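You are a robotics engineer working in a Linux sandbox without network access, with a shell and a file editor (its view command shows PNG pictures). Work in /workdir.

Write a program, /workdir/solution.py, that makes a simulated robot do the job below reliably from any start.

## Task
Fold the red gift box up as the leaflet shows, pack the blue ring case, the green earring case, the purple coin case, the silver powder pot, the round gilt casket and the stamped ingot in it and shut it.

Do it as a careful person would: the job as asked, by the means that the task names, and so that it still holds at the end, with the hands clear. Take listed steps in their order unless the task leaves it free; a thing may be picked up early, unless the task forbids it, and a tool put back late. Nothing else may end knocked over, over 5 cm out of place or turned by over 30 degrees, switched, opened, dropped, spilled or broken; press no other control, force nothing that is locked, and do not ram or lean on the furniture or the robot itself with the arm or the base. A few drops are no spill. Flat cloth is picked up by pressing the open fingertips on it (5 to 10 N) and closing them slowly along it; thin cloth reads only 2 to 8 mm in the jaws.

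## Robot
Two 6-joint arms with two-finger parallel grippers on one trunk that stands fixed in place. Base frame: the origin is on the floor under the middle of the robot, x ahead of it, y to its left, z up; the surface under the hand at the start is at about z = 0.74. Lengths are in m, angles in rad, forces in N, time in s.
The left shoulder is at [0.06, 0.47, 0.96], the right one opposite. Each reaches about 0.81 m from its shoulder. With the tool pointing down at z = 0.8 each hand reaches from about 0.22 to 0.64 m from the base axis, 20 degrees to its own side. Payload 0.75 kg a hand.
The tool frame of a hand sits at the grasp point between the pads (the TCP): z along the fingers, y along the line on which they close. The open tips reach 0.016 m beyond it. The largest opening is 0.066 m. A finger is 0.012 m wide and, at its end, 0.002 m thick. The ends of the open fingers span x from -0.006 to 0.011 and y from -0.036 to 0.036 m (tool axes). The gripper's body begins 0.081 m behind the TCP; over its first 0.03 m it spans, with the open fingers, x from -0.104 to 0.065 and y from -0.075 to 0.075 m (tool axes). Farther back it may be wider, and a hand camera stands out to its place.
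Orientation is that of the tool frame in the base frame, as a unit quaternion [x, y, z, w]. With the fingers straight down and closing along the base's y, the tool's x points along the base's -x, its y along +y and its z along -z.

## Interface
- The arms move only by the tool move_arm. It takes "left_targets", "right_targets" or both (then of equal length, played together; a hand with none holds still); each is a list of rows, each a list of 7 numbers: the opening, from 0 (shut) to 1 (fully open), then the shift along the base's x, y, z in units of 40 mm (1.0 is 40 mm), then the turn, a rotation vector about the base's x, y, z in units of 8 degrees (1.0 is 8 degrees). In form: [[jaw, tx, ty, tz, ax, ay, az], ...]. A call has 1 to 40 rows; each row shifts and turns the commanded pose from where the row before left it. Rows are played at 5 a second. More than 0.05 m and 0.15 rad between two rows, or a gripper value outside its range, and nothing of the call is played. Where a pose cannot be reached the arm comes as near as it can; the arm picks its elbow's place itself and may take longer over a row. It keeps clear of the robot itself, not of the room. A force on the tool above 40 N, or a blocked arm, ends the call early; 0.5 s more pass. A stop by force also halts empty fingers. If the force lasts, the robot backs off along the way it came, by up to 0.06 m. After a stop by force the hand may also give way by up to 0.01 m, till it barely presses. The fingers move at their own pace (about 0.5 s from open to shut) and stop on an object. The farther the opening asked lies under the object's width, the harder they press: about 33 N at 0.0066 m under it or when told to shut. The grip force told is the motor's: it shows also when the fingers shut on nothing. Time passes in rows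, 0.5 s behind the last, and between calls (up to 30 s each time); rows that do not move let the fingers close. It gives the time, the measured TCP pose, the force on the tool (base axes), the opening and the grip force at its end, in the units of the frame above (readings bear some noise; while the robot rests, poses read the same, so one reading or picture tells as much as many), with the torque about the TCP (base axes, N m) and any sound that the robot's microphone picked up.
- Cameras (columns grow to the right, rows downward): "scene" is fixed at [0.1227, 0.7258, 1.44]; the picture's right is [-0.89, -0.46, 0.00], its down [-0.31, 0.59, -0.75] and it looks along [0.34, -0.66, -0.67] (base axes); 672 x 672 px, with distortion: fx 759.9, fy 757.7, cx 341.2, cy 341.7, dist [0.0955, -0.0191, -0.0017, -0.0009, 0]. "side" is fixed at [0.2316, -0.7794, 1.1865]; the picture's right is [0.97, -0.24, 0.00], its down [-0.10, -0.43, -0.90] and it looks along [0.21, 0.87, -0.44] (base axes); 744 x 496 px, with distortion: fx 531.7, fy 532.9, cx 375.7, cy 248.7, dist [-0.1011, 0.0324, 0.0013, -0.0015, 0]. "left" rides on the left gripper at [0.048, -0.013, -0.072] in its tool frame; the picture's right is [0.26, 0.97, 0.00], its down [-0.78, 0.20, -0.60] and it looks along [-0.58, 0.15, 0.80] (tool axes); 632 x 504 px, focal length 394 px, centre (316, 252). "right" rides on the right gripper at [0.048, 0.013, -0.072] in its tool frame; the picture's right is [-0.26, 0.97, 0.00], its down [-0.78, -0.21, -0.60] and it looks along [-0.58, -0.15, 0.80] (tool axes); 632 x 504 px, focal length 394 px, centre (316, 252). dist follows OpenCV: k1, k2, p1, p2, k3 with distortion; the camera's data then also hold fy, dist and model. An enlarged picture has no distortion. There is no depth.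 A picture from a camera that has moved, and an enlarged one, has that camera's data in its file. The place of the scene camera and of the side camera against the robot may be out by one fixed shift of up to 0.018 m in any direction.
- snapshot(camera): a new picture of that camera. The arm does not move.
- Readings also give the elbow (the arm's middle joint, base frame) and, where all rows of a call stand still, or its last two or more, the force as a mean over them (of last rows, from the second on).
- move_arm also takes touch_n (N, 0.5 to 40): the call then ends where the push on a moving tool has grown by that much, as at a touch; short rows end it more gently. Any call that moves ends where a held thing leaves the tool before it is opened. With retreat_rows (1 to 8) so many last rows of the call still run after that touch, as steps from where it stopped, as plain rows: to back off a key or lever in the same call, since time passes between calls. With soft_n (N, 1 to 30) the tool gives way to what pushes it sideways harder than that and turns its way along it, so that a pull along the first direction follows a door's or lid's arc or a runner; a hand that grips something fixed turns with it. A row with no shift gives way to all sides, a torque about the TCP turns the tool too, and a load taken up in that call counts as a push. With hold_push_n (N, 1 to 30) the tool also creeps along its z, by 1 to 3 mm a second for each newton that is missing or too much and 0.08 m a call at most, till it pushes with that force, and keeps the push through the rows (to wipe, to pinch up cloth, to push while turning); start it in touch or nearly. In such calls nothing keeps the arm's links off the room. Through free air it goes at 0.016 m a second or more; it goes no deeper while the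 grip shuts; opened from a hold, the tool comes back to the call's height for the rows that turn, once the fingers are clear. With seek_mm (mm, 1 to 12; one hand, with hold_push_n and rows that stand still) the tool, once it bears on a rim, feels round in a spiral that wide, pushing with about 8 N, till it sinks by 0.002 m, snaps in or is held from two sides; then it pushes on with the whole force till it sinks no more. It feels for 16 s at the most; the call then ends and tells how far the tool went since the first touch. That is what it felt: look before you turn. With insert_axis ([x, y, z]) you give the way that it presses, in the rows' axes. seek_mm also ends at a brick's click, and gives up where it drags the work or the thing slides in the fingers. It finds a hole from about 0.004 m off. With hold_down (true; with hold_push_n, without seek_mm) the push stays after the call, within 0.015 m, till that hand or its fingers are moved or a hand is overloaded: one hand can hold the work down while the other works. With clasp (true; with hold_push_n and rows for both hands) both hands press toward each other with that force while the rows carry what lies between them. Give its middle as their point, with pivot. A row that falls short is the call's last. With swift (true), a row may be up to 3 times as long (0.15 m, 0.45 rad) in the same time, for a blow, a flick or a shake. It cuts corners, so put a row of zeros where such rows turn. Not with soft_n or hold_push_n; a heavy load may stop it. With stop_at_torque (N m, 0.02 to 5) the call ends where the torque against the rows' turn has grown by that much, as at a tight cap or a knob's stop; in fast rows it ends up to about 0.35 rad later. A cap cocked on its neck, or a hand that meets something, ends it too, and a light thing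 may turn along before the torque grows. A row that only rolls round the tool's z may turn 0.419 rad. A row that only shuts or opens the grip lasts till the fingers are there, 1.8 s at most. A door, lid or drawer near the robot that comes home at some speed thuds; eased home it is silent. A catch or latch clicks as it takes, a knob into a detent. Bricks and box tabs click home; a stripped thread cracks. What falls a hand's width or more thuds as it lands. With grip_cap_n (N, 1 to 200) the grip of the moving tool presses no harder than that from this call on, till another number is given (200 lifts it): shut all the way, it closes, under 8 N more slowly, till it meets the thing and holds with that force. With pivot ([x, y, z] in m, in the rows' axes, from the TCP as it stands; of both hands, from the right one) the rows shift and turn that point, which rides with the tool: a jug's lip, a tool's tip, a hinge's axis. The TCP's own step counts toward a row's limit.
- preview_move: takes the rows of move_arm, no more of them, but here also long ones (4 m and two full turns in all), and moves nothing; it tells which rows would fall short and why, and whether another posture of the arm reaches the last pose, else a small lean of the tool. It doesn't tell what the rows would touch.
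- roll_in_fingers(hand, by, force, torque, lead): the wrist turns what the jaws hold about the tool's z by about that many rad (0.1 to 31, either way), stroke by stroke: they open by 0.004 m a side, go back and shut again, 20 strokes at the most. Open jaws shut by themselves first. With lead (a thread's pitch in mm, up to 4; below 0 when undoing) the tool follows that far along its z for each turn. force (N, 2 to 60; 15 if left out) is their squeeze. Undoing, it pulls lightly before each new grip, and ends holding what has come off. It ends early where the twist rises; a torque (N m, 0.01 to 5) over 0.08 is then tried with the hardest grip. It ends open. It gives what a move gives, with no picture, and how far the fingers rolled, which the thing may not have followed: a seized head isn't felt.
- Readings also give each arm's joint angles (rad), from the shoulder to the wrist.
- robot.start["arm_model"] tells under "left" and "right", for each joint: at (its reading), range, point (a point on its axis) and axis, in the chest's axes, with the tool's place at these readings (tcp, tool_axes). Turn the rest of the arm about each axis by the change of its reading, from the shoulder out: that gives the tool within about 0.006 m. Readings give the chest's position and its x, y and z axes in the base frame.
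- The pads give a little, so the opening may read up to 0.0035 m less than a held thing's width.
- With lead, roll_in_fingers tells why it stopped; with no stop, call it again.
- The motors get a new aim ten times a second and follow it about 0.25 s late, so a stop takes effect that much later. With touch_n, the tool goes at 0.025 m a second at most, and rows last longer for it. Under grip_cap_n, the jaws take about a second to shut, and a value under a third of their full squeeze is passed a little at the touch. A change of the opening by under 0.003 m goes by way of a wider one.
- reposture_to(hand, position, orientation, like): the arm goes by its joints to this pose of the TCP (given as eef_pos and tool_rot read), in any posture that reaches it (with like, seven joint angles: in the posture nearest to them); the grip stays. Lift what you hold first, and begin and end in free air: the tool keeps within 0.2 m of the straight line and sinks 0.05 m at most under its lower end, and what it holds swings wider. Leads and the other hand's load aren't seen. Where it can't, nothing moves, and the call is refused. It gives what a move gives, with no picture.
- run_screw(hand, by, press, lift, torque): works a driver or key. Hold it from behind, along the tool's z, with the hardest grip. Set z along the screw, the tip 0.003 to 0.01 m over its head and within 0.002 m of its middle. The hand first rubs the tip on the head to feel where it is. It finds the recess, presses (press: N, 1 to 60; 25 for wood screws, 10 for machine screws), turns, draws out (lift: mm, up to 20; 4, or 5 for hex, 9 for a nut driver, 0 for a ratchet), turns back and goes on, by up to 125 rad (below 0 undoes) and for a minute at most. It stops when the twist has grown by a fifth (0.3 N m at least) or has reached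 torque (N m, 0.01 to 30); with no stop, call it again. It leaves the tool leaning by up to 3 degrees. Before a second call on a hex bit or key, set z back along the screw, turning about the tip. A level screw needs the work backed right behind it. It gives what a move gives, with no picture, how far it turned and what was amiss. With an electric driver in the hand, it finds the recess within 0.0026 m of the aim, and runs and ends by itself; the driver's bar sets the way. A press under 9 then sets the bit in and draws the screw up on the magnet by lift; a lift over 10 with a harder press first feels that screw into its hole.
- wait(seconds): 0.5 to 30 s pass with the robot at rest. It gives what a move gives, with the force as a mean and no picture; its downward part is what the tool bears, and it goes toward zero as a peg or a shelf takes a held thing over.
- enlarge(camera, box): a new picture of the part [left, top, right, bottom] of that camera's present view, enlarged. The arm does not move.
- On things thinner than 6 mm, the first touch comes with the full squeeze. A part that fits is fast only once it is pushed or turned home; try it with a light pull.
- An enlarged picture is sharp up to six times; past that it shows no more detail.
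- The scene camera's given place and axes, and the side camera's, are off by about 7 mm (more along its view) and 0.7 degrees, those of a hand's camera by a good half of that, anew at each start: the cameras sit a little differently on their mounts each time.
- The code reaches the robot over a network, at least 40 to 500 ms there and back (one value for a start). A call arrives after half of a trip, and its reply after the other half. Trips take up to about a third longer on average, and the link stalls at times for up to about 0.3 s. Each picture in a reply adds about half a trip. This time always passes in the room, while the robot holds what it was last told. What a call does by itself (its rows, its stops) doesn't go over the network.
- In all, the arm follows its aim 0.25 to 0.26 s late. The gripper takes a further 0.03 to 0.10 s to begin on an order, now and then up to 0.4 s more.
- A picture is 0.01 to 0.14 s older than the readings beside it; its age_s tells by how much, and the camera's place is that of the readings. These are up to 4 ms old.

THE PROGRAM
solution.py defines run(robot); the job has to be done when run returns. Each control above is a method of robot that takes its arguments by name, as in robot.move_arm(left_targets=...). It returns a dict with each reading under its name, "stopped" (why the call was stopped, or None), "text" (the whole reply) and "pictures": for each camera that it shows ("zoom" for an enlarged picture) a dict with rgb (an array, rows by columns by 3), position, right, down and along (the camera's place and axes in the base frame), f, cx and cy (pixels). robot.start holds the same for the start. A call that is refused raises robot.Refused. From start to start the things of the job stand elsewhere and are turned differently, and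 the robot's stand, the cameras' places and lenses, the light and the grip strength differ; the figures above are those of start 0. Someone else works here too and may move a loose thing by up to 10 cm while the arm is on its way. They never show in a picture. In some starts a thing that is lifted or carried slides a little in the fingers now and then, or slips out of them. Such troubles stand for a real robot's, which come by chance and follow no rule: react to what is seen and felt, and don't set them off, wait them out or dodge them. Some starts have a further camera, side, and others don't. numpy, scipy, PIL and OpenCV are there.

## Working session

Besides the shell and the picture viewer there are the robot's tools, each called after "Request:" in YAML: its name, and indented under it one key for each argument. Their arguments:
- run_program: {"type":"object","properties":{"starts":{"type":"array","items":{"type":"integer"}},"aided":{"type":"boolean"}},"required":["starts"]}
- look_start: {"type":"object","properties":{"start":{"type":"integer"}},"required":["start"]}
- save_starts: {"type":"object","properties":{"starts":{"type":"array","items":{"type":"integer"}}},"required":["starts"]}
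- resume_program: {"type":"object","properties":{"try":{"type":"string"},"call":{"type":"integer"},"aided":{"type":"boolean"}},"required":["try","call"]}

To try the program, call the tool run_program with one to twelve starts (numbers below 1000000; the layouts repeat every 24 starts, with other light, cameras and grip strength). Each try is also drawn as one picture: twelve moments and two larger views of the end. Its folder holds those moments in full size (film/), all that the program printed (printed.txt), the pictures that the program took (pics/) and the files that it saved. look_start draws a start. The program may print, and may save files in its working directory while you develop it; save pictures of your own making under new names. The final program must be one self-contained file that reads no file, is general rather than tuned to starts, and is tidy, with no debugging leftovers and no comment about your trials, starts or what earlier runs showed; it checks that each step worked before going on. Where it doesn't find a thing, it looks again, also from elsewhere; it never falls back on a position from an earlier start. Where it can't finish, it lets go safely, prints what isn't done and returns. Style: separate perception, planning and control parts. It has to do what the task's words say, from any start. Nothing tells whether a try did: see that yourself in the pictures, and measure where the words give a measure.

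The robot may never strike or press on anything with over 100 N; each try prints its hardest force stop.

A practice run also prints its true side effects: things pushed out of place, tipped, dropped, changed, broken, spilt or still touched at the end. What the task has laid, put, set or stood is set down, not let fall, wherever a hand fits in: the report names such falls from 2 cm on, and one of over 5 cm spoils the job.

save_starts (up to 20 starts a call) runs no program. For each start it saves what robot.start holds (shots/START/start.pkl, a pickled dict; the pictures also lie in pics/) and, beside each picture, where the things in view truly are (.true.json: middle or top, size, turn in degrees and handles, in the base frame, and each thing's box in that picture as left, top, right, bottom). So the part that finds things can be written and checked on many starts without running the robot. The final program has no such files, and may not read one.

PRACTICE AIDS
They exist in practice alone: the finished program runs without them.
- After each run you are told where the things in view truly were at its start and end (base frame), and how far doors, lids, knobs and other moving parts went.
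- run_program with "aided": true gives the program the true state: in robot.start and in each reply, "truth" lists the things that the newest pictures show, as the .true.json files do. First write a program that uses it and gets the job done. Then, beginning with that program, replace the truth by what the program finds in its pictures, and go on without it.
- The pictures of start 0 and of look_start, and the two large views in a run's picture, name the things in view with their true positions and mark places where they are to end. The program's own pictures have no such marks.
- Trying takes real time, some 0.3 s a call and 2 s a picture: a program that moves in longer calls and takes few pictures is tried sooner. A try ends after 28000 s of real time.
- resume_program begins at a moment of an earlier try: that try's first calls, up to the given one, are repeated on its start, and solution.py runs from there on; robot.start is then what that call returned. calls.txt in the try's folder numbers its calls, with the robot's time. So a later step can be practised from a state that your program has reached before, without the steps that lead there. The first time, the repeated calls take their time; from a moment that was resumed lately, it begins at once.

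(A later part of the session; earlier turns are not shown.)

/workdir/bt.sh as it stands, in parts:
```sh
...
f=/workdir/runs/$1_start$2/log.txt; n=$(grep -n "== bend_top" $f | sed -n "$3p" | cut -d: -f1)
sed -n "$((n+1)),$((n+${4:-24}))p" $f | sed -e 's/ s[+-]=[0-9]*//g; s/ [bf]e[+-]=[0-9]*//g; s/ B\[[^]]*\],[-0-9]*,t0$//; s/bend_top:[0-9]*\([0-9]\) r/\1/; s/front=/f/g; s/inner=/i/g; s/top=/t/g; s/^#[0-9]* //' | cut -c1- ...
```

```bash
cd /workdir; cat fin/3_planning.py
```

```text
# ======================================================================================================================
# Planning. A pose is (place of the fingertips, tool axes) in the base frame.
# ======================================================================================================================

def outward(hand, place):
    """The level direction from a hand's shoulder to a place."""
    return unit((place - shoulder(hand)) * [1, 1, 0])


def reaches(est, hand, poses, spare=0.014):
    """Whether a hand reaches all these poses with this much to spare, outward and downward."""
    for tips, axes in poses:
        q = est.joints(hand, tips, axes)
        if q is None or q[1] > JOINT_HIGH[1] - 4.4 * spare or est.joints(hand, tips + spare * outward(hand, tips), axes) is None:
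            return False
    return True


def pulled_in(est, hand, tips, axes):
    """The pose, drawn toward the shoulder as far as it takes to reach it."""
    for back in np.arange(0, 0.2, 0.005):
        if reaches(est, hand, [(tips - back * outward(hand, tips), axes)]):
            return tips - back * outward(hand, tips), axes
    return tips, axes


def card_height(est):
    return max(outline[:, 2].max() for outline in panel_outlines(est.angles))


# ---- Places to rest and to look from

BOX_VIEWS = ((45, 75, 0, 0.27), (75, 62, 45, 0.24), (20, 62, -60, 0.24), (45, 88, 60, 0.22))
TABLE_VIEWS = ((0.30, 0.30, -25, 100, 0), (0.42, 0.42, 0, 95, 50), (0.44, 0.22, -30, 92, -55),
               (0.27, 0.40, 0, 105, 0), (0.42, 0.33, -10, 100, 0), (0.42, 0.16, -30, 100, -30),
               (0.33, 0.20, -35, 105, 80), (0.35, 0.48, 5, 100, -70), (0.42, 0.50, 5, 100, 0))


def home_pose(hand):
    return np.array([0.33, 0.36 * SIDE[hand], 0.95]), aim(-20 * SIDE[hand], 80)


def box_view(est, hand, point, azimuth, pitch, roll, distance):
    """The pose from which a hand's camera sees a point from this distance."""
    axes = aim(-azimuth * SIDE[hand], pitch, -roll * SIDE[hand])
    mount_axes, mount_place = est.mount(hand)
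    return pulled_in(est, hand, point - axes @ (mount_axes[:, 2] * distance + mount_place - TIP), axes)


def thing_view(est, hand, at, roll):
    x, y, _ = outward(hand, np.r_[at, TABLE])
    return box_view(est, hand, np.r_[at, TABLE], -SIDE[hand] * np.degrees(np.arctan2(y, x)), 92, roll, 0.26)


def table_view(hand, x, y, azimuth, pitch, roll):
    return np.array([x, y * SIDE[hand], 0.97]), aim(azimuth * SIDE[hand], pitch, roll * SIDE[hand])


# ---- Where the box is to stand for each piece of work

Station = namedtuple('Station', 'pose slack')


def plan_stations(edge):
    """Near flaps are worked with their edge beyond the table's, the rest where the arms reach them upright."""
    stations = {
        'side-': (edge + 0.118, 0.06, 0.012, 0.03, 4),
        'side+': (0.405, 0.06, 0.012, 0.02, 5),
        'back ears': (0.395, 0.05, 0.012, 0.015, 3.5),
        'front': (0.405, -0.06, 0.012, 0.015, 3.5),
        'wing-': (edge + 0.113, 0.0, 0.008, 0.02, 1.7),
        'lid': (0.41, 0.0, 0.012, 0.02, 3.5),
    }
    return {name: Station(np.array([x, y, 0.0]), np.array([dx, dy, np.radians(yaw)]))
            for name, (x, y, dx, dy, yaw) in stations.items()}


def stands_at(est, station, leeway=1.0):
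    return np.all(np.abs(est.box - station.pose) <= station.slack * leeway)


def moved_with(pose, start, end):
    """Where a pose goes when the box goes from one (x, y, yaw) to another."""
    turned = rot_z(end[2] - start[2])
    return np.r_[end[:2], 0] + turned @ (pose[0] - np.r_[start[:2], 0]), turned @ pose[1]


# ---- Grips on the card

Line = namedtuple('Line', 'at out width along')
CREASES = {
    'side+': Line((96.6, 0), (1, 0), 46.4, 40), 'side-': Line((-96.6, 0), (-1, 0), 46.4, 40),
    'wing+': Line((92, 194), (1, 0), 38.5, 8), 'wing-': Line((-92, 194), (-1, 0), 38.5, 8),
    'flap': Line((0, 244), (0, 1), 38.5, 20), 'inner': Line((0, -119.5), (0, -1), 49.5, 10),
    'front': Line((0, -69), (0, -1), 47, 0), 'lid': Line((0, 116), (0, 1), 128, 0),
}


class Grip:
    """Tool poses astride a line on the card, for a tool that leans along that line toward its shoulder.

    The inner fingertip is their pivot. A tilt above 0 brings the outer finger up over the line.
    """

    def __init__(self, est, hand, line, lean):
        self.est, self.hand, self.line, self.lean = est, hand, line, lean
        self.out = est.way(*line.out)
        self.axis = np.cross(self.out, UP)
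        middle = est.at(*line.at, THICK)
        self.homeward = self.axis * np.sign(self.axis @ (shoulder(hand) - middle))
        self.origin = middle + self.homeward * line.along / 1000
        upright, aside = heading(lean)
        along, x = -UP * upright - self.homeward * aside, self.homeward * upright - UP * aside
        self.axes = np.stack([x, np.cross(along, x), along], 1)

    def anew(self):
        """The same grip where the box is now known to be."""
        return Grip(self.est, self.hand, self.line, self.lean)

    def pivot(self, inset):
        return self.origin - self.out * inset / 1000

    def pose(self, inset, gap, tilt, lift=0.0):
        """The inner fingertip stands inset mm inside the line and lift mm over the card."""
        tilted = turn(self.axis * np.radians(tilt))
        middle = tilted @ (self.out * gap / 2 - self.axes[:, 0] * 5 * np.sign(self.lean))
        heel = 1.8 * max(0.0, np.sin(np.radians(tilt)))
        return self.pivot(inset) + (middle + UP * (lift + heel)) / 1000, tilted @ self.axes

    def key(self, y, z, gap, tilt):
        """For a line along X: the inner fingertip is at Y and at this height over the table."""
        return self.pose((self.line.at[1] - y) * self.line.out[1], gap, tilt, z - THICK)

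    def astride(self, angle, depth):
        """The fingertips are so far down a flap that stands at this angle."""
        run, rise = heading(angle) * (self.line.width - depth)
        return self.pose(-run, 0, angle - 90, rise - THICK / 2)

    def lookout(self):
        tips, axes = self.pose(55, WIDE, 0, 105)
        return tips + self.homeward * 0.04, axes

    def settle(self, tips, inset, gap, tilt):
        """Takes the place where the fingertips have come to stand as that of this pose."""
        self.origin = self.origin + np.clip(tips - self.pose(inset, gap, tilt)[0], -0.004, 0.004)


def choose_grip(est, name, poses, hands=tuple(SIDE), least=0):
    """The most upright grip on a crease with which a hand reaches all of poses(grip)."""
    for lean in range(least, 40, 2):
        for hand in hands:
            grip = Grip(est, hand, CREASES[name], lean)
            if reaches(est, hand, poses(grip)):
                return grip
    raise Failed(f'no hand reaches the {name}')


def choose_hold(est, hand, at, least, height=0.0):
    """A grip and a tilt for shut fingertips that hold the card down, leaning out of the other hand's way."""
    for tilt, lean in sorted(((t, l) for t in range(least, 50, 4) for l in range(0, 30, 4)), key=np.linalg.norm):
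        grip = Grip(est, hand, Line(at, (0, SIDE[hand]), 0, 0), lean)
        grip.origin = grip.origin + UP * height / 1000
        if reaches(est, hand, [grip.pose(0, 0, -tilt, lift) for lift in (0, 60)]):
            return grip, -tilt
    raise Failed(f'the {hand} hand cannot hold the card down')


def crease_poses(grip):
    return [grip.pose(10, 62, -4), grip.pose(10, 62, 0, 55), grip.pose(14, 38, 50), grip.pose(44, 30, 42),
            grip.pose(44, WIDE, 0, 55)]


def flap_reach(width, angle):
    """How far beyond its crease (mm) a flap's edge stands."""
    return heading(angle) @ [width, THICK / 2]


def prised(width, rest, inset, level, tilt):
    """For a flap pinched between its edge and the card inside its crease, at the tilt level, and then tilted:
    its angle, the inner fingertip's inset and the gap."""
    rise = np.degrees(np.arctan2(width * np.sin(np.radians(rest)) - THICK / 2, inset + flap_reach(width, rest))) - level
    inside, chord = inset * np.interp(tilt, [15, 45], [1, 0.4]), np.radians(rise + tilt)
    angle = chord + np.arcsin(inside / width * np.sin(chord))
    span = inside * np.cos(chord) + width * np.cos(angle - chord)
    return np.degrees(angle), inside, span * np.cos(np.radians(rise)) - 1


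def wrap_gap(width, inset, angle, tilt):
    """The gap at which the outer finger touches a flap at this angle."""
    (run, rise), (upright, aside), along = heading(angle), heading(tilt), np.linspace(0, width, 60)
    x = inset + along * run + THICK / 2 * rise
    z = along * rise - THICK / 2 * (1 + run) - 1.8 * aside
    across, up = x * upright + z * aside, z * upright - x * aside
    return across[up >= min(0, up.max())].max()


def ear_pose(est, name, angle, flip, lean, back=0.0):
    """The fingers pinch an ear from above; lean is in the ear's plane and back (mm) is along the fingers."""
    sign, end = (1 if name[-1] == '+' else -1), (1 if name.startswith('back') else -1)
    axes, shift = panel_poses({PANELS[name].parent: 87, name: angle})[name]
    tool = rot_z(est.box[2]) @ axes @ rot_z(np.radians(lean)) @ frame([-sign, 0, 0], flip * UP)
    place = axes @ [sign * 122.6, 104 if end > 0 else -108, THICK / 2] + shift * 1000
    return est.at(*place) - tool[:, 2] * back / 1000, tool


def choose_ear_turn(est, hand, name, start, end):
    """Gives pose(angle, back) for turning an ear between these angles within the wrist's range."""
    leans = range(-24, 25, 6)
    ways = [(flip, first, last) for flip in (1, -1) for first in leans for last in leans]
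    for flip, first, last in sorted(ways, key=lambda w: abs(w[1] - w[2]) + 0.4 * (abs(w[1]) + abs(w[2]))):
        def pose(angle, back=0.0):
            return ear_pose(est, name, angle, flip, np.interp(angle, [70, 157], [first, last]), back)

        poses = [pose(angle) for angle in np.linspace(start, end, 7)]
        if reaches(est, hand, poses + [pose(start, 70), pose(90, 70)]):
            postures = np.array([est.joints(hand, *p) for p in poses])
            if np.abs(np.diff(postures, axis=0)).max() < 1 and np.abs(postures[:, 5]).max() < 2.98:
                return pose
    raise Failed(f'the {name} is out of reach')


def choose_drag(est, hand, spot, end):
    """The first and last pose of a fingertip that drags the blank by this spot (mm) to a new pose."""
    start = est.at(*spot, THICK)
    finish = moved_with((start, np.eye(3)), est.box, end)[0]
    x, y, _ = outward(hand, (start + finish) / 2)
    for pitch in range(80, 50, -3):
        axes = aim(np.degrees(np.arctan2(y, x)), pitch)
        if reaches(est, hand, [(place + UP * z, axes) for place in (start, finish) for z in (0, 0.08)]):
            return start, finish, axes
    raise Failed('the blank is out of reach')


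# ---- Paths across the box, as keys (Y, height, gap, tilt) for the inner fingertip

def between(keys, stride):
    """Keys filled in so that none is more than about stride mm from the one before."""
    keys, path = np.array(keys, float), []
    for a, b in zip(keys, keys[1:]):
        y, z, gap, tilt = np.abs(b - a)
        path += list(np.linspace(a, b, int(max(np.hypot(y, z), gap / 1.5, tilt * 1.2) / stride) + 2)[1:])
    return path


def by_outer_finger(y, z, gap, tilt, outside=-1):
    """The key at which the outer fingertip is at this Y and height."""
    run, rise = heading(tilt) * gap
    return y - outside * run, z - rise, gap, tilt


def over_front(y, z, tilt):
    """The inner fingertip is at this Y and height while the outer finger backs the upright front wall."""
    return y, z, (y + 70.5) / np.cos(np.radians(tilt)), tilt


def clamping(front, top, beyond):
    """The shut fingertips are on the inner wall, so far beyond the front wall's edge."""
    y, z = np.array([-69, THICK / 2]) + (47 * heading(front) + beyond * heading(front + top)) * [-1, 1]
    return y, z, 0, front + top - 90


def lid_point(back, lid, along, flap=0, down=0):
    """The Y and height of a point on the outside of the lid, so far from its hinge, or of one so far down its flap."""
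    wall, cover, face = heading(back), heading(back + lid), heading(back + lid + flap)
    return np.array([69, THICK / 2]) + 47 * wall + along * cover + down * face + THICK / 2 * np.array([face[1], -face[0]])


def under_lid(back, lid, along, gap=WIDE):
    """The left hand's lower fingertip is on the lid's outside, so far from its hinge."""
    return by_outer_finger(*lid_point(back, lid, along), gap, -52, 1)


def on_lid(lid, gap, tilt):
    """The right hand's inner fingertip is on top of the lid, near the flap."""
    return *lid_point(90, lid, 106), gap, tilt


def round_corner(lid, flap):
    """The same, with the outer fingertip on the flap."""
    run, rise = lid_point(90, lid, 128, flap, 23) - lid_point(90, lid, 106)
    return on_lid(lid, np.hypot(run, rise), np.degrees(np.arctan2(rise, -run)))


STEEP, JAWS = 23, 22
FLATTEN = [(-118, 60, 0, -15), (-122, 30, 0, -15), (-150, THICK, 0, -15)]
PLOUGH = [by_outer_finger(y, z, gap, -42) for y, z, gap in (
    (-182, 34, 56), (-180, 6, 56), (-152, 6, 56), (-150, 24, 50), (-142, 47, 40), (-127, 66, 30))]
ASTRIDE = [(*clamping(48, 10, 44)[:3], -40), clamping(48, 10, 30), clamping(46, 10, 10)]
BEND = [clamping(46, 8, -0.5), clamping(38, 35, 0), clamping(26, 65, 0.5), clamping(14, 95, 1.5), clamping(5, 128, 2.5)]
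UNBEND = [clamping(9, 100, 2.5), clamping(13, 76, 2), clamping(13, 76, 110)]
FROM_FLAT = [by_outer_finger(y, z, WIDE, tilt) for y, z, tilt in (
    (-150, 75, -42), (-136, 22, -42), (-124, 4.5, -42), (-110, 4.5, -42), (-104, 20, -44), (-96, 31, -48), (-84, 39, -52),
    (-71, 41, -52))]
FROM_RAISED = [by_outer_finger(y, z, WIDE, tilt) for y, z, tilt in (
    (-150, 75, -50), (-130, 24, -52), (-104, 22, -54), (-92, 31, -54), (-80, 38, -54), (-71, 41, -52))]
ROLL = [FROM_FLAT[-1], over_front(-36, 66, -48), over_front(-38, 50, -38), over_front(-40, 37, -24), over_front(-39, 26, -10),
        over_front(-38, 11.5, 0)]
# The left hand's ways behind the lid, up with it and over: for a lid that lies low, and for one that has sprung half open.
LID_LOW = ([by_outer_finger(y, z, WIDE, -52, 1) for y, z in ((275, 90), (262, 7), (225, 7))],
           [under_lid(14, 2, 98), under_lid(30, 5, 98), under_lid(50, 9, 98), under_lid(70, 10, 98), under_lid(88, 14, 98),
            under_lid(90, 27, 85), under_lid(90, 40, 72)],
           [under_lid(90, 48, 70, 36), under_lid(90, 58, 70, 0)])
LID_HIGH = ([(200, 110, 0, -52), (165, 80, 0, -52), (130, 56, 0, -52)],
            [under_lid(back, 45, 25, 0) for back in (52, 70, 90)],
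            [under_lid(90, 52, 45, 0), under_lid(90, 58, 70, 0)])
BACKSTOP = [under_lid(90, 58, 70, 0), (24, 97, 0, -52), (92, 72, 0, -50), (88, 40, 0, -48), (71.8, 40, 0, -48)]
HANDOVER = [(-116, 95, 0, -48), (-44, 146, 64, -25), on_lid(54, 64, -25), on_lid(60.5, 64, -25)]
TUCK = [round_corner(66, 85), round_corner(71, 107), round_corner(76.5, 107)]
HOME = [on_lid(82, TUCK[-1][2], -15), on_lid(84, 62, -12), on_lid(90.2, 62, -12)]


def onto_flap(flap):
    """The keys by which the right hand's outer finger comes over a flap that rests at this angle."""
    last = round_corner(60.5, flap)
    return [HANDOVER[-1], on_lid(60.5, 62, last[3] + 5), last]


def lid_lift_pose(grip, flap, angle, top, back=0.0):
    """The fingers pinch the flap while lid and back wall rise as one to this angle, of top at the most."""
    tilt = flap - 90 + angle * (top - 12) / top
    y, z = np.array([69, THICK / 2]) + 175 * heading(angle) + (20 + back) * heading(tilt + 90)
    return grip.key(y, z, 0, tilt)


# ---- Moving the things

SLOTS = {'blue ring case': (50, 26), 'green earring case': (0, 33), 'purple coin case': (50, -23),
         'silver powder pot': (-50, 26), 'round gilt casket': (-50, -23), 'stamped ingot': (0, -20)}
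GRIP_HEIGHT = 0.006


class Hold(namedtuple('Hold', 'place closing lean span gap')):
    """How the fingers stand round a thing on its floor: they close along this heading, on this span, and lean about it."""

    def pose(self, lift=0.0):
        along = np.r_[heading(self.closing), 0]
        return self.place + UP * (GRIP_HEIGHT + lift), frame(turn(along * np.radians(self.lean)) @ -UP, along)

    def lookout(self):
        tips, axes = self.pose(0.01)
        return tips - axes[:, 2] * 0.044, axes


Transfer = namedtuple('Transfer', 'hand pick put')


def in_box_frame(est, points):
    return (np.asarray(points)[..., :2] - est.box[:2]) @ rot_z(est.box[2])[:2, :2] * 1000


def lies_in_box(est, at):
    return np.all(np.abs(in_box_frame(est, at)) < [85, 50])


def floor_under(est, at):
    """The height of what a thing lies on: the table, or card that lies flat on it."""
    point = tuple(in_box_frame(est, at) / 1000)
    flat = [outline for outline in panel_outlines(est.angles) if outline[:, 2].max() < 0.008]
    on_card = any(cv2.pointPolygonTest(outline[:, :2].astype(np.float32), point, False) > 0 for outline in flat)
    return TABLE + on_card * THICK / 1000


def standing_card(est):
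    """Points on the card that stands up from the table."""
    card = place_marks(panel_poses(est.angles), slice(None))[0]
    return card[card[:, 2] > 0.012] @ rot_z(est.box[2]).T + est.at(0, 0)


def carried(est, place):
    """Where the fingertips carry a thing over a place: just above the other things, and higher only near standing card."""
    distance = np.linalg.norm(standing_card(est)[:, :2] - place[:2], axis=1).min(initial=1)
    return np.r_[place[:2], TABLE + GRIP_HEIGHT + np.interp(distance, [0.06, 0.11], [0.06, 0.03])]


def obstacles(est, table, name):
    """Points on the standing card and on the other things."""
    points = [standing_card(est)]
    for other in table.items.values():
        if other.name != name:
            corners = other.at + footprint(ITEMS[other.name], other.yaw)
            rim = np.linspace(corners, np.roll(corners, 1, 0), 6).reshape(-1, 2)
            points.append(np.c_[rim, np.full(len(rim), TABLE + ITEMS[other.name].height / 1000)])
    return np.vstack(points)


def fouls(hold, points):
    """Whether any of the points lies in or between the fingers, or in the gripper's body."""
    tips, axes = hold.pose()
    x, y, back = ((points - tips) @ axes * [1000, 1000, -1000]).T
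    fingers = (back > -2) & (np.abs(x) < 7 + 0.36 * back) & (np.abs(y) < hold.gap / 2 + 2 + 0.42 * back)
    return np.any(fingers | (back > 90) & (x > -112) & (x < 68) & (np.abs(y) < 80))


class Mover:
    """Plans how one thing is picked up and set down, clear of everything else."""

    def __init__(self, est, table, item, wrists):
        self.est, self.table, self.item, self.wrists = est, table, item, wrists
        self.kind = ITEMS[item.name]
        self.points, self.clutter = obstacles(est, table, item.name), table.clutter()

    def cost(self, hand, hold, wrist):
        """How awkward a hold is for a hand whose wrist comes from this angle; infinite if it cannot be had."""
        poses = [hold.pose(lift) for lift in (0, 0.065)]
        if not reaches(self.est, hand, poses, 0.005) or fouls(hold, self.points):
            return np.inf
        roll = self.est.joints(hand, *poses[0])[5]
        body = poses[0][0] + (np.linspace(BODY, BODY[[2, 3, 6, 7, 0, 1, 4, 5]], 5).reshape(-1, 3) - TIP) @ poses[0][1].T
        if abs(roll) > 2.9 or body[:, 2].min() < TABLE + 0.015:
            return np.inf
        crowding = self.clutter[self.table.cells(body)].mean()
        tightness = (WIDE - hold.gap) / 4 + (hold.span - self.kind.width) / 2 + 12 * (not reaches(self.est, hand, poses[:1]))
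        return 2 * abs(roll) + 2 * abs(roll - wrist) + 150 * crowding + tightness

    def picks(self, hand, lean, longest):
        kind, place = self.kind, np.r_[self.item.at, floor_under(self.est, self.item.at)]
        spans = {angle: kind.length if angle % 180 == 0 else kind.width for angle in range(0, 360, 15 if kind.round else 90)}
        holds = [Hold(place, np.degrees(self.item.yaw) + angle, lean, span, gap)
                 for angle, span in spans.items() if span <= longest for gap in (WIDE, span + 12)]
        return [(self.cost(hand, hold, self.wrists[hand]), hold) for hold in holds]

    def plan(self, targets, closings, most_lean, longest):
        """The cheapest transfer to the first of the targets that can be had, or None."""
        picks = {(hand, lean): min(self.picks(hand, lean, longest), key=lambda option: option[0])
                 for hand in SIDE for lean in range(-most_lean, most_lean + 1, 4)}
        for target in targets:
            options = []
            for (hand, lean), (cost, pick) in picks.items():
                for closing in closings if np.isfinite(cost) else ():
                    put = Hold(target, closing, lean, pick.span, pick.span + 8)
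                    options.append((cost + abs(lean) + self.cost(hand, put, 0), Transfer(hand, pick, put)))
            cost, transfer = min(options, key=lambda option: option[0], default=(np.inf, None))
            if np.isfinite(cost):
                return transfer
        return None

    def into_box(self):
        """To its own slot, or to another if a thing has come to lie there."""
        closing = np.degrees(self.est.box[2])
        slots = [self.est.at(*slot, THICK) for slot in (SLOTS[self.item.name], *SLOTS.values())]
        free = [slot for slot in slots if all(np.linalg.norm(slot[:2] - other.at) > 0.036
                                              for other in self.table.items.values() if other is not self.item)]
        return self.plan(free[:1], (closing, closing + 180), 16, self.kind.width)

    def aside(self, margin):
        """To the nearest bare spot that is within easy reach and this far from the work (a map of distances)."""
        grid, size = self.table.GRID, radius(self.kind)
        free = (margin > size + 0.03) & (self.table.room() > size + 0.02)
        for other in self.table.items.values():
            free &= np.linalg.norm(grid[..., :2] - other.at, axis=-1) > 0.08
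        hand = 'left' if self.item.at[1] > self.est.box[1] else 'right'
        span = np.linalg.norm((grid - shoulder(hand))[..., :2], axis=-1)
        free &= (span > 0.28) & (span < 0.55) & ((grid[..., 1] - self.est.box[1]) * SIDE[hand] > 0)
        spots = grid[::2, ::2][free[::2, ::2]]
        spots = spots[np.argsort(np.linalg.norm(spots[:, :2] - self.item.at, axis=1))[:40]]
        return self.plan(spots, range(0, 360, 30), 52, self.kind.length)


def work_margin(table, route):
    """For each cell of the table's grid: its distance from what card and fingers sweep along this route."""
    outlines = [outline[:, :2] for outline in panel_outlines({})]
    fingers = np.array(rectangle(-35, 35, -225, -160)) / 1000
    swept = [outline @ rot_z(pose[2])[:2, :2].T + pose[:2] for a, b in zip(route, route[1:])
             for pose in np.linspace(a, b, 8) for outline in outlines]
    swept += [fingers + pose[:2] for pose in route[1:]]
    mask = filled(table.votes.shape, [((outline - table.GRID[0, 0, :2]) / table.CELL)[:, ::-1] for outline in swept])
    return cv2.distanceTransform((mask == 0).astype(np.uint8), cv2.DIST_L2, 5) * table.CELL
```

```bash
cd /workdir; for s in 0 1 2 3 4 5; do echo "#### $s"; f=runs/029_start$s/log.txt; n=$(grep -n "== clamp" $f | head -1 | cut -d: -f1); sed -n "$n,$((n+16))p" $f | sed -e 's/ s[+-]=[0-9]*//g; s/ [bf]e[+-]=[0-9]*//g; s/ B\[[^]]*\],[-0-9]*,t0$//; s/clamp_test:[0-9]*\([0-9]\) r/\1/; s/front=/f/g; s/inner=/i/g; s/top=/t/g; s/^#[0-9]* //' | cut -c1-130; done; cat fin/dev.py | head -70
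```

```text
#### 0
== clamp early | i25
7 at[3 -130 43] e[-1.6 -1.7 -3.4] F[0 -2 -9] o42.5 | f8 i32 t6
8 at[9 -124 27] e[4.0 -5.3 -0.5] F[-5 -6 3] o32.1 | f6 i34 t6
8 at[7 -128 20] e[1.6 -2.8 -0.5] F[-0 -1 4] o10.6 | f9 i32 t6
8 at[5 -127 24] e[0.1 -6.1 -4.7] F[-0 -3 -9] o10.2 | f12 i32 t6
8 at[6 -124 30] e[1.4 -7.9 -7.6] F[-1 -5 -9] o10.8 | f19 i32 t6
8 at[7 -117 40] e[2.3 -9.1 -5.3] F[1 -4 -7] o10.7 | f30 i32 t6
9 at[11 -113 40] e[5.7 -8.2 -0.1] F[-7 -8 5] o12.0 | f34 i31 t6
9 at[11 -109 37] e[6.2 -7.2 1.9] F[-5 -13 8] o11.9 | f37 i27 t6
9 at[11 -111 35] e[6.4 -8.9 -0.6] F[1 -12 10] o12.0 | f34 i27 t5
9 at[11 -109 36] e[6.3 -7.8 0.8] F[3 -13 -1] o11.9 | f36 i27 t5
9 at[-6 -88 34] e[-11.1 14.1 -1.7] F[-5 -9 2] o11.8 | f55 i17
9 at[-6 -87 33] e[-0.1 0.2 -0.3] F[-2 -8 4] o3.7 | f61 i8 t-8
   clamped True
1 at[-6 -91 31] e[-11.3 12.8 -2.0] F[3 1 -9] o3.5 | f56 i17
1 at[-5 -89 35] e[-10.3 17.0 3.6] F[-7 2 1] o3.5 | f61 i18 t3 B[0.412 -0.043 0.742],3,t1
1 at[-2 -93 33] e[-7.0 16.2 6.4] F[-11 4 6] o4.8 | f61 i18 t8
#### 1
== clamp late | i18
7 at[5 -130 45] e[-0.2 -1.7 -1.3] F[1 0 -8] o41.8 | f11 i27 t8
8 at[9 -120 29] e[4.2 -2.8 0.6] F[-5 -5 4] o36.4 | f8 i29 t9
8 at[9 -117 34] e[4.3 -6.0 -3.2] F[-0 -2 -9] o36.8 | f14 i28 t8
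8 at[9 -113 42] e[4.2 -7.8 -3.7] F[-1 -4 -8] o36.9 | f22 i28 t8
8 at[10 -106 49] e[4.7 -9.0 -2.7] F[-0 -6 -7] o36.9 | f31 i28 t8
8 at[10 -113 45] e[4.6 -4.7 0.5] F[1 -1 3] o10.8 | f38 i24 t7
9 at[11 -112 40] e[5.6 -7.5 0.6] F[-7 -9 5] o11.0 | f36 i23 t7
9 at[10 -103 36] e[4.6 -1.5 1.0] F[-2 -7 4] o11.1 | f43 i20 t6
9 at[4 -102 34] e[-1.4 -0.7 -1.6] F[9 1 -7] o10.9 | f42 i20 t5
9 at[2 -100 35] e[-2.7 1.6 -0.4] F[-1 -4 -5] o11.0 | f45 i20 t5
9 at[2 -99 36] e[-2.5 2.4 0.5] F[5 1 -5] o11.0 | f46 i20 t5
9 at[2 -100 35] e[-0.1 -0.8 -0.9] F[6 1 -0] o2.2 | f49 i9 t3
   clamped True
1 at[2 -98 37] e[-2.5 5.7 3.5] F[-5 -6 1] o2.2 | f54 i8 t7
1 at[3 -100 35] e[-2.0 6.0 4.7] F[-13 -9 14] o2.7 | f51 i10 t18
1 at[3 -112 23] e[-1.9 -3.2 -3.7] F[-14 -11 10] o3.6 | f29 i10 t50
#### 2
== clamp twice | i18 t3
7 at[-1 -130 44] e[-0.6 -2.0 -2.4] F[0 -1 -9] o42.4 | f9 i27 t9
8 at[3 -122 29] e[2.8 -3.7 -1.2] F[-7 -5 4] o36.1 | f8 i26 t9
8 at[3 -119 35] e[2.5 -7.7 -4.5] F[-0 -3 -8] o36.9 | f13 i27 t10
8 at[3 -122 35] e[2.6 -4.9 -0.9] F[3 1 1] o20.8 | f19 i26 t10
8 at[6 -115 22] e[6.4 -9.7 -2.2] F[-7 -8 4] o20.8 | f15 i23 t8
8 at[5 -112 25] e[5.3 -11.9 -6.8] F[-1 -6 -8] o21.4 | f20 i22 t8
8 at[5 -111 28] e[5.4 -9.3 -5.2] F[0 -4 -9] o12.9 | f29 i20 t8
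9 at[5 -110 31] e[5.4 -8.7 -3.8] F[2 -1 -9] o12.9 | f31 i20 t8 B[0.407 -0.051 0.742],-2,t1
9 at[4 -105 36] e[4.1 -3.5 0.8] F[2 -5 -8] o12.8 | f40 i20 t8
9 at[-2 -100 35] e[-1.6 1.7 0.0] F[9 1 -9] o12.0 | f44 i20 t7
9 at[-2 -100 35] e[-2.4 1.6 0.0] F[-6 -6 0] o11.9 | f44 i20 t7
9 at[-2 -100 35] e[0.2 -0.0 0.1] F[-4 -6 3] o2.5 | f50 i8 t3
   clamped True
1 at[-2 -99 36] e[-2.2 4.7 3.2] F[-1 -2 -6] o2.7 | f52 i8 t10
1 at[-2 -101 35] e[-2.3 4.9 4.5] F[-7 -3 2] o3.2 | f49 i14 t18
1 at[-2 -110 27] e[-1.9 -1.0 0.3] F[-11 -7 6] o4.2 | f35 i18 t39
#### 3
== clamp early | i36
7 at[4 -130 43] e[-1.4 -1.8 -2.9] F[-2 -1 -8] o42.1 | f5 i40 t4
8 at[8 -123 26] e[3.1 -4.8 -1.2] F[-6 -6 5] o32.6 | f2 i44 t4
8 at[6 -129 20] e[1.5 -3.3 -0.9] F[3 1 2] o11.0 | f6 i42 t6
8 at[5 -127 24] e[0.3 -6.5 -4.6] F[-2 -4 -8] o11.0 | f9 i42 t6
8 at[5 -123 31] e[0.4 -7.6 -7.0] F[-2 -5 -8] o11.1 | f15 i48 t8
8 at[9 -119 40] e[4.1 -10.5 -5.5] F[2 -6 -0] o11.2 | f22 i48 t8
9 at[12 -119 36] e[6.7 -14.1 -4.0] F[-9 -13 8] o11.3 | f18 i52 t8
9 at[14 -117 33] e[9.1 -15.7 -2.2] F[-12 -23 10] o13.1 | f13 i57 t10
9 at[15 -115 34] e[10.4 -13.3 -1.2] F[-12 -26 9] o13.9 | f14 i57 t11
9 at[17 -114 34] e[11.9 -12.1 -1.0] F[9 -21 1] o13.7 | f15 i56 t10
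  TEXT stopped in row 1 (right hand): the arm was blocked; the commanded pose is now the measured one
clamp_test:2479 BLOCKED r at[18 -117 36] e[12.5 -15.3 1.2] F[-5 -3 2] o20.0 | f12 i43 t5 B[0.427 -0.050 0.743],0,t1
   clamped False
5 at[14 -152 99] e[4.0 5.7 5.8] F[8 4 -5] o30.6 | f6 i37 t3
face_front:1869 r at[5 -194 99] e[4.6 4.9 5.5] F[2 0 3] o66.1 | i37 t3
look locate:1616 r FAIL 17/108 m2,15 4/59 0.8s B[0.4144 -0.0547 -1.8] f16 t57 i17 | i37 t3
#### 4
== clamp late | i33
7 at[3 -130 44] e[-1.8 -1.7 -2.5] F[-3 -1 -8] o41.9 | f6 i37 t4
8 at[7 -121 27] e[2.1 -4.6 -0.8] F[-7 -5 4] o36.7 | f4 i39 t4
8 at[7 -119 33] e[1.5 -7.8 -3.5] F[-1 -3 -9] o37.0 | f10 i39 t4
8 at[7 -115 39] e[1.8 -10.1 -6.0] F[-1 -4 -9] o37.1 | f15 i42 t6
8 at[7 -109 45] e[2.0 -11.8 -6.5] F[-4 -6 -6] o37.2 | f21 i50 t8
  TEXT stopped in row 6 (right hand): the held thing left the tool; the commanded pose is now the measured one
8 at[11 -119 41] e[6.1 -11.2 -3.0] F[2 -4 -2] o11.2 | f24 i44 t6
9 at[12 -117 43] e[6.8 -11.9 3.1] F[-14 -13 6] o12.1 | f25 i47 t8
9 at[15 -117 34] e[10.2 -15.7 -0.8] F[-14 -20 10] o13.2 | f15 i56 t10
9 at[16 -116 35] e[11.1 -15.0 0.1] F[-11 -25 11] o13.6 | f15 i56 t10
9 at[17 -116 35] e[11.6 -14.7 0.1] F[5 -23 8] o13.7 | f16 i55 t10
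  TEXT stopped in row 1 (right hand): the arm was blocked; the commanded pose is now the measured one
clamp_test:2479 BLOCKED r at[19 -120 35] e[14.3 -18.1 0.1] F[3 -1 1] o8.9 | f18 i44 t6
   clamped False
5 at[17 -156 99] e[2.1 4.6 7.5] F[10 3 -5] o30.2 | f9 i33 t2
face_front:1869 r at[3 -194 101] e[3.1 4.8 7.3] F[-1 -0 3] o66.1 | i33 t2
#### 5
== clamp twice | i36 t3
7 at[1 -130 46] e[0.8 -1.6 -0.4] F[1 -1 -7] o41.9 | f6 i41 t4
8 at[5 -122 30] e[5.0 -3.9 -0.1] F[-7 -5 3] o36.5 | f4 i44 t5
8 at[5 -120 37] e[5.1 -7.9 -2.6] F[-0 -3 -9] o36.7 | f10 i46 t6
8 at[5 -123 35] e[4.9 -6.4 -0.3] F[3 -1 1] o20.4 | f12 i50 t8
8 at[7 -119 23] e[6.8 -13.5 -1.1] F[-9 -12 7] o20.8 | f2 i71 t11
8 at[7 -118 26] e[7.2 -17.3 -5.5] F[-4 -11 -4] o20.8 | f5 i70 t11
8 at[8 -122 26] e[8.3 -20.6 -7.6] F[-5 -12 -2] o11.8 | f10 i57 t9
9 at[10 -120 28] e[9.6 -18.8 -6.5] F[0 -9 -7] o12.3 | f12 i56 t10
9 at[10 -117 36] e[10.4 -15.4 1.0] F[-1 -16 -3] o13.3 | f20 i50 t10
9 at[11 -116 36] e[11.4 -14.3 1.0] F[-7 -27 11] o13.2 | f20 i50 t10
9 at[12 -114 36] e[11.6 -12.6 1.0] F[-6 -30 12] o13.9 | f19 i52 t10
  TEXT stopped in row 1 (right hand): the arm was blocked; the commanded pose is now the measured one
clamp_test:2479 BLOCKED r at[15 -119 35] e[3.2 -5.3 -1.2] F[2 -2 0] o3.0 | f21 i32 t4 B[0.418 -0.049 0.743],1,t1
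   clamped False
5 at[15 -155 100] e[2.2 4.9 8.6] F[8 3 -5] o30.1 | f7 i37 t3
face_front:1869 r at[3 -194 104] e[2.8 4.4 10.7] F[1 0 2] o66.0 | i37 t3

# ---------------- development hooks (not part of the final program)
import builtins,sys,pickle,traceback,time
np.set_printoptions(precision=4,suppress=True,linewidth=200)
class D: n=0; T={}; last=[]; t=0; job=None; k=-1; fit=None; zooms=True
def log(*a):
    with open('log.txt','a') as f: builtins.print(*a,file=f)
def print(*a): log(*a); builtins.print(*a)
ALIAS={'left side':'side-','right side':'side+','left front ear':'front ear-','right front ear':'front ear+','left back ear':'back ear-','right back ear':'back ear+','front wall':'front','wall top':'top','inner wall':'inner','back wall':'back','lid':'lid','left lid wing':'wing-','right lid wing':'wing+','lid flap':'flap'}
def sh(n): return n.replace('front ear','fe').replace('back ear','be').replace('side','s').replace('wing','w')
def vec(v,k=1): return '['+' '.join(f'{a:.{k}f}' for a in v)+']'
def tru():
    return ' '.join(f"{sh(ALIAS[t['name'][13:]])}={t['now']:.0f}" for t in sorted(D.last,key=lambda t:t['name']) if 'now' in t and abs(t['now'])>1.5 and t['name'][13:] in ALIAS)+''.join(f" B{vec(t['centre'],3)},{t['yaw']:.0f},t{t['tilt']}" for t in D.last if t['name']=='red gift box')
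class Spy:
    def __init__(s,robot): s._r=robot; s.start=robot.start; s.Refused=robot.Refused; s.note(robot.start)
    def note(s,r):
        if 'truth' in r:
            D.last=r['truth']
            for t in r['truth']: D.T[t['name'].replace('red gift box ','')]=t
        D.t=r.get('t',D.t); D.r=r
    def __getattr__(s,name):
        def call(**kw):
            r=getattr(s._r,name)(**kw); D.n+=1; s.note(r)
            if name in('move_arm','wait','reposture_to'):
                for l in r['text'].split('\n'):
                    if l and not l.startswith(('t:','left_','right_','chest','left joints','right joints','stops so far')): log(f'#{D.n}   TEXT',l[:110])
            return r
        return call
def caller():
    f=sys._getframe(2)
    while f.f_code.co_name in('go','follow','trace','<genexpr>','<listcomp>','dev_move','dev_follow','recognise','dev_see'): f=f.f_back
    return f'{f.f_code.co_name}:{f.f_lineno}'
def state(h,goal,tag):
    p,R=h.est.tips(h.name,goal); pn,Rn=h.pose(); RB=rot_z(h.est.box[2])
    log(f"#{D.n} {tag} {h.name[0]} at{vec(RB.T@(pn-h.est.at(0,0))*1000,0)} e{vec(RB.T@(pn-p)*1000)} F{vec(RB.T@D.r[h.name+'_contact_force'],0)} o{h.opening:.1f} |",tru())
_move,_follow,_see,_borne,_picture=Arms.move,Arms.follow,Estimate.see_box,borne_out,Arms.picture
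def dev_move(s,steps,learn=False,**kw):
    goals={h:h.goal for h in steps}; ok=_move(s,steps,learn,**kw)
    for h,g in goals.items():
        if not ok or not learn or np.linalg.norm(h.est.tips(h.name,g)[0]-h.pose()[0])>0.006: state(h,g,caller()+('' if ok else ' BLOCKED'))
    return ok
def dev_borne(view,camera,angles,watched):
    D.fit=(camera,angles,support(view,camera,angles),mismatch(view,camera,angles),support(view,camera,angles,watched) if watched else None); return _borne(view,camera,angles,watched)
def dev_see(s,hand,q,view,options=None):
    with open('looks.pkl','ab') as f: pickle.dump(dict(n=view.n,h=hand,q=q,options=options,est=dict(s.__dict__),blind=np.packbits(view.blind)),f)
    t0=time.process_time(); ok=_see(s,hand,q,view,options); cam,ang,sup,mis,own=D.fit; b=s.box
    log(f"#{view.n} look {caller()} {hand[0]} {'ok' if ok else 'FAIL'} {sup[0]}/{sup[1]} m{mis[0]*100:.0f},{mis[1]*100:.0f} {'' if own is None else f'{own[0]}/{own[1]} '}{time.process_time()-t0:.1f}s B[{b[0]:.4f} {b[1]:.4f} {np.degrees(b[2]):.1f}]",' '.join(f'{sh(k)}={a:.0f}' for k,a in ang.items() if abs(a)>1.5),'|',tru())
    im=view.rgb.copy()
    for p in outline(view,cam,panel_poses(ang))[1]: cv2.circle(im,tuple(np.round(p*16).astype(int).tolist()),16,(0,255,255),-1,cv2.LINE_AA,4)
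    cv2.imwrite(f'ov_{view.n:03d}_{hand}.jpg',im[:,:,::-1]); return ok
def dev_picture(s,hand):
    v=_picture(s,hand); v.n=D.n
    with open('pics.pkl','ab') as f: pickle.dump(dict(n=D.n,h=hand.name,q=hand.q,cam=s.est.camera(hand.name,hand.q),blind=np.packbits(v.blind),by=caller()),f)
    return v
Arms.move,Estimate.see_box,borne_out,Arms.picture=dev_move,dev_see,dev_borne,dev_picture
def zoom(x,y,z,half,cam='side'):
    if not D.zooms: return
    pics=D.job.robot.start['pictures']; cam=cam if cam in pics else 'scene'; p=pics[cam]
    d=D.job.est.at(x,y,z)-p['position']; w=d@p['along']; u=d@p['right']/w*p['f']+p['cx']; v=d@p['down']/w*p['f']+p['cy']; k=half/w*p['f']; H,W=p['rgb'].shape[:2]
    D.job.robot.enlarge(camera=cam,box=[int(max(0,u-k)),int(max(0,v-k)),int(min(W,u+k)),int(min(H,v+k))]); log(f'#{D.n} zoom |',tru())
def traced(owner,name,show=lambda *a,**k:'',after=None):
    f=owner[name] if isinstance(owner,dict) else getattr(owner,name)
    def g(*a,**k):
        log(f'== {name}',show(*a,**k),f't={D.t:.0f}'); r=f(*a,**k)
        if after: after(r,*a)
        return r
    owner.__setitem__(name,g) if isinstance(owner,dict) else setattr(owner,name,g)
def items(*_):
    for n,s in D.job.table.items.items():
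        t=D.T.get(n); log('   item',n,vec(s.at,3),f'{np.degrees(s.yaw):.0f} q{s.quality:.2f}','' if t is None else f"err{vec((s.at-t['centre'][:2])*1000,0)} yaw{t['yaw']:.0f}")
```

```bash
cd /workdir; for s in 6 8 9 10 11 12; do echo "#### $s"; f=runs/029_start$s/log.txt; for n in $(grep -n "== clamp" $f | cut -d: -f1); do sed -n "$n,$((n+15))p" $f | awk '{print} /clamped/{exit}' | grep -v TEXT | sed -e 's/ s[+-]=[0-9]*//g; s/ [bf]e[+-]=[0-9]*//g; s/ B\[[^]]*\],[-0-9]*,t[0-9]$//; s/clamp_test:[0-9]*\([0-9]\) r/\1/; s/front=/f/g; s/inner=/i/g; s/top=/t/g; s/^#[0-9]* //; s/ e\[[^]]*\]//' | cut -c1-80 | tr '\n' ';'; echo; done; done
```

```text
#### 6
== clamp early | i17;7 at[5 -130 47] F[1 -1 -7] o42.5 | f8 i36 t4;8 at[10 -121 27] F[-7 -4 4] o32.1 | f5 i38 t4;8 at[7 -128 22] F[3 -0 2] o10.2 | f8 i36 t4;8 at[6 -126 25] F[-1 -4 -9] o10.9 | f10 i36 t4;8 at[6 -123 33] F[-2 -5 -9] o11.4 | f15 i41 t6;8 at[8 -115 42] F[-0 -4 -0] o11.5 | f26 i44 t8;9 at[10 -115 39] F[-9 -12 8] o12.3 | f23 i48 t7;9 at[12 -115 34] F[-10 -21 10] o14.1 | f15 i58 t9;9 at[15 -112 34] F[-10 -24 10] o14.8 | f15 i58 t9;9 at[14 -112 36] F[9 -20 1] o15.7 | f17 i57 t9;9 at[14 -111 36] F[-2 -24 10] o15.7 | f17 i57 t10;9 at[15 -113 36] F[-3 -24 10] o9.4 | f20 i44 t9;   clamped False;
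#### 8
== clamp late | i14 t3;7 at[4 -129 44] F[-2 -1 -7] o42.5 | f8 i31 t8;8 at[8 -121 27] F[-6 -5 4] o36.1 | f5 i33 t7;8 at[8 -118 33] F[-1 -3 -8] o36.2 | f10 i33 t8;8 at[8 -114 38] F[-3 -7 -9] o36.6 | f14 i38 t10;8 at[8 -109 46] F[-4 -9 -5] o36.6 | f22 i44 t12;8 at[11 -118 43] F[1 -5 5] o10.2 | f27 i36 t11;9 at[14 -118 38] F[-10 -13 9] o2.8 | f34 i19 t5;9 at[11 -107 36] F[-5 -10 5] o11.8 | f38 i22 t7;9 at[-1 -96 33] F[8 -1 -9] o11.7 | f46 i15 t5;9 at[-2 -96 34] F[-0 -1 -10] o11.6 | f46 i15 t5;9 at[2 -98 35] F[-2 -1 -9] o11.6 | f45 i15 t5;9 at[3 -99 35] F[-0 -1 -2] o2.2 | f50 i6 t4;   clamped True;
#### 9
== clamp twice | i15;7 at[-1 -130 43] F[-1 -1 -8] o42.1 | f8 i32 t5;8 at[3 -123 28] F[-6 -4 3] o35.9 | f6 i33 t5;8 at[3 -119 35] F[-1 -4 -8] o36.6 | f11 i34 t6;8 at[3 -123 34] F[1 -2 2] o20.8 | f14 i38 t8;8 at[7 -119 21] F[-7 -9 4] o21.6 | f10 i31 t6;8 at[7 -116 24] F[-1 -8 -8] o21.5 | f14 i32 t6;8 at[8 -117 27] F[-1 -7 -7] o12.3 | f22 i29 t6;9 at[7 -116 30] F[1 -5 -8] o12.2 | f25 i27 t6;9 at[6 -106 39] F[1 -8 -3] o12.2 | f40 i25 t5;9 at[-2 -97 35] F[-6 -9 2] o12.1 | f46 i23 t3;9 at[-6 -95 34] F[9 2 -7] o14.5 | f46 i19;9 at[-6 -95 34] F[10 2 -1] o2.6 | f52 i11 t-2;   clamped True;
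#### 10
== clamp early | i19;7 at[2 -131 43] F[-1 -1 -9] o42.5 | f10 i29 t6;8 at[6 -123 25] F[-6 -6 4] o32.4 | f8 i29 t6;8 at[4 -128 19] F[2 1 1] o10.2 | f10 i27 t6;8 at[3 -126 23] F[-1 -5 -9] o10.7 | f14 i28 t6;8 at[4 -122 32] F[-2 -5 -9] o10.7 | f23 i28 t6;8 at[5 -115 40] F[-1 -5 -6] o10.7 | f34 i28 t6;9 at[8 -112 38] F[-7 -8 4] o11.8 | f36 i23 t5;9 at[4 -104 35] F[-5 -8 4] o11.8 | f42 i21 t4;9 at[0 -102 34] F[7 -2 -0] o11.5 | f44 i21 t4;9 at[-1 -100 35] F[-1 -4 -6] o11.9 | f46 i21 t4;9 at[-1 -99 36] F[1 -1 -8] o11.7 | f47 i21 t4;9 at[-0 -99 36] F[-0 -2 0] o2.6 | f52 i9;   clamped True;
== clamp early | i52 t2;7 at[6 -129 48] F[0 0 -7] o41.5 | f9 i52 t2;8 at[7 -117 28] F[-5 -4 3] o32.0 | f9 i52 t2;8 at[5 -125 21] F[1 1 3] o10.4 | f12 i48 t2;8 at[6 -122 27] F[-0 -1 -2] o10.2 | f17 i47 t2;8 at[7 -118 36] F[2 -2 -7] o9.9 | f27 i41;8 at[7 -114 41] F[-1 -5 -6] o10.8 | f33 i39;9 at[12 -112 40] F[-7 -11 7] o9.4 | f35 i35;9 at[12 -107 36] F[-6 -11 6] o8.8 | f38 i30;9 at[9 -107 35] F[9 -4 -4] o10.3 | f38 i32;9 at[-1 -96 34] F[-3 -9 4] o10.3 | f47 i25 t-2;9 at[-1 -97 33] F[8 0 -7] o8.2 | f46 i23;9 at[-1 -97 33] F[8 1 -2] o2.2 | f48 i9 t3;   clamped True;
#### 11
== clamp late | i20;7 at[5 -132 44] F[-1 -0 -8] o42.3 | f10 i28 t6;8 at[10 -123 28] F[-6 -7 4] o37.7 | f7 i29 t6;8 at[10 -119 33] F[0 -4 -9] o37.2 | f12 i29 t7;8 at[10 -115 40] F[-1 -7 -8] o37.5 | f19 i30 t7;8 at[11 -108 47] F[0 -7 -7] o37.5 | f28 i30 t7;8 at[9 -115 42] F[3 -2 3] o10.1 | f36 i24 t5;9 at[11 -113 40] F[-5 -9 4] o11.8 | f36 i24 t4;9 at[9 -105 35] F[-4 -9 4] o11.8 | f41 i21 t4;9 at[5 -101 35] F[7 0 -8] o11.8 | f44 i21 t4;9 at[4 -101 35] F[4 -2 -2] o2.3 | f49 i9 t2;   clamped True;
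== clamp late | i51 t2;7 at[6 -129 47] F[1 -1 -6] o41.7 | f8 i51 t2;8 at[6 -118 30] F[-4 -4 4] o35.7 | f8 i51 t2;8 at[6 -114 37] F[-1 -1 -6] o36.0 | f16 i51 t2;8 at[7 -109 43] F[0 -4 -7] o36.3 | f24 i51 t2;8 at[7 -103 49] F[-1 -4 -6] o36.4 | f31 i57 t4;8 at[10 -118 42] F[-1 -7 5] o10.6 | f28 i46 t2;9 at[12 -118 36] F[-11 -17 10] o13.4 | f20 i57 t3;9 at[17 -117 34] F[-11 -24 11] o14.2 | f17 i60 t4;9 at[17 -117 35] F[-10 -30 11] o14.2 | f18 i60 t4;9 at[17 -116 35] F[-7 -30 11] o14.5 | f18 i60 t4;9 at[17 -115 36] F[-7 -31 10] o14.8 | f18 i60 t4;9 at[19 -114 37] F[-4 -26 11] o7.4 | f25 i41;   clamped False;
#### 12
== clamp twice | i15;7 at[3 -132 41] F[-1 -2 -8] o42.6 | f10 i23 t6;8 at[7 -123 28] F[-6 -4 4] o41.1 | f7 i23 t6;8 at[6 -120 35] F[1 -3 -9] o36.3 | f13 i24 t7;8 at[7 -122 32] F[2 -1 2] o20.6 | f17 i23 t8;8 at[9 -116 21] F[-8 -7 4] o21.0 | f14 i22 t6;8 at[8 -112 24] F[-1 -5 -9] o21.1 | f19 i21 t6;8 at[8 -112 26] F[1 -3 -9] o11.5 | f24 i20 t6;9 at[8 -111 30] F[4 -3 -9] o11.4 | back=2 f26 i19 t6;9 at[9 -105 35] F[10 -1 -7] o11.6 | f39 i17 t5;9 at[4 -102 36] F[12 0 -9] o11.5 | f43 i17 t5;9 at[4 -101 36] F[9 -0 -2] o2.4 | f48 i9 t3;   clamped True;
== clamp twice | i49 t2;7 at[5 -129 47] F[-0 -1 -6] o41.6 | f8 i49 t2;8 at[6 -120 32] F[-6 -2 5] o35.3 | f8 i49 t2;8 at[7 -116 39] F[-1 -1 -7] o35.7 | f16 i49 t2;8 at[6 -119 37] F[2 1 2] o20.7 | f19 i52 t4;8 at[11 -115 25] F[-8 -9 6] o20.6 | f18 i50 t3;8 at[11 -112 30] F[-2 -5 -6] o20.6 | f24 i49 t3;8 at[11 -114 31] F[-1 -5 -7] o8.7 | f30 i36;9 at[11 -112 33] F[3 -2 -6] o14.8 | f32 i34;9 at[10 -108 35] F[3 -5 -2] o11.9 | f38 i33;9 at[7 -104 36] F[2 -6 -4] o11.9 | f42 i29;9 at[6 -102 36] F[-1 -9 3] o12.0 | f44 i27;9 at[7 -100 37] F[-2 -8 3] o3.2 | f50 i12;   clamped True;
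```

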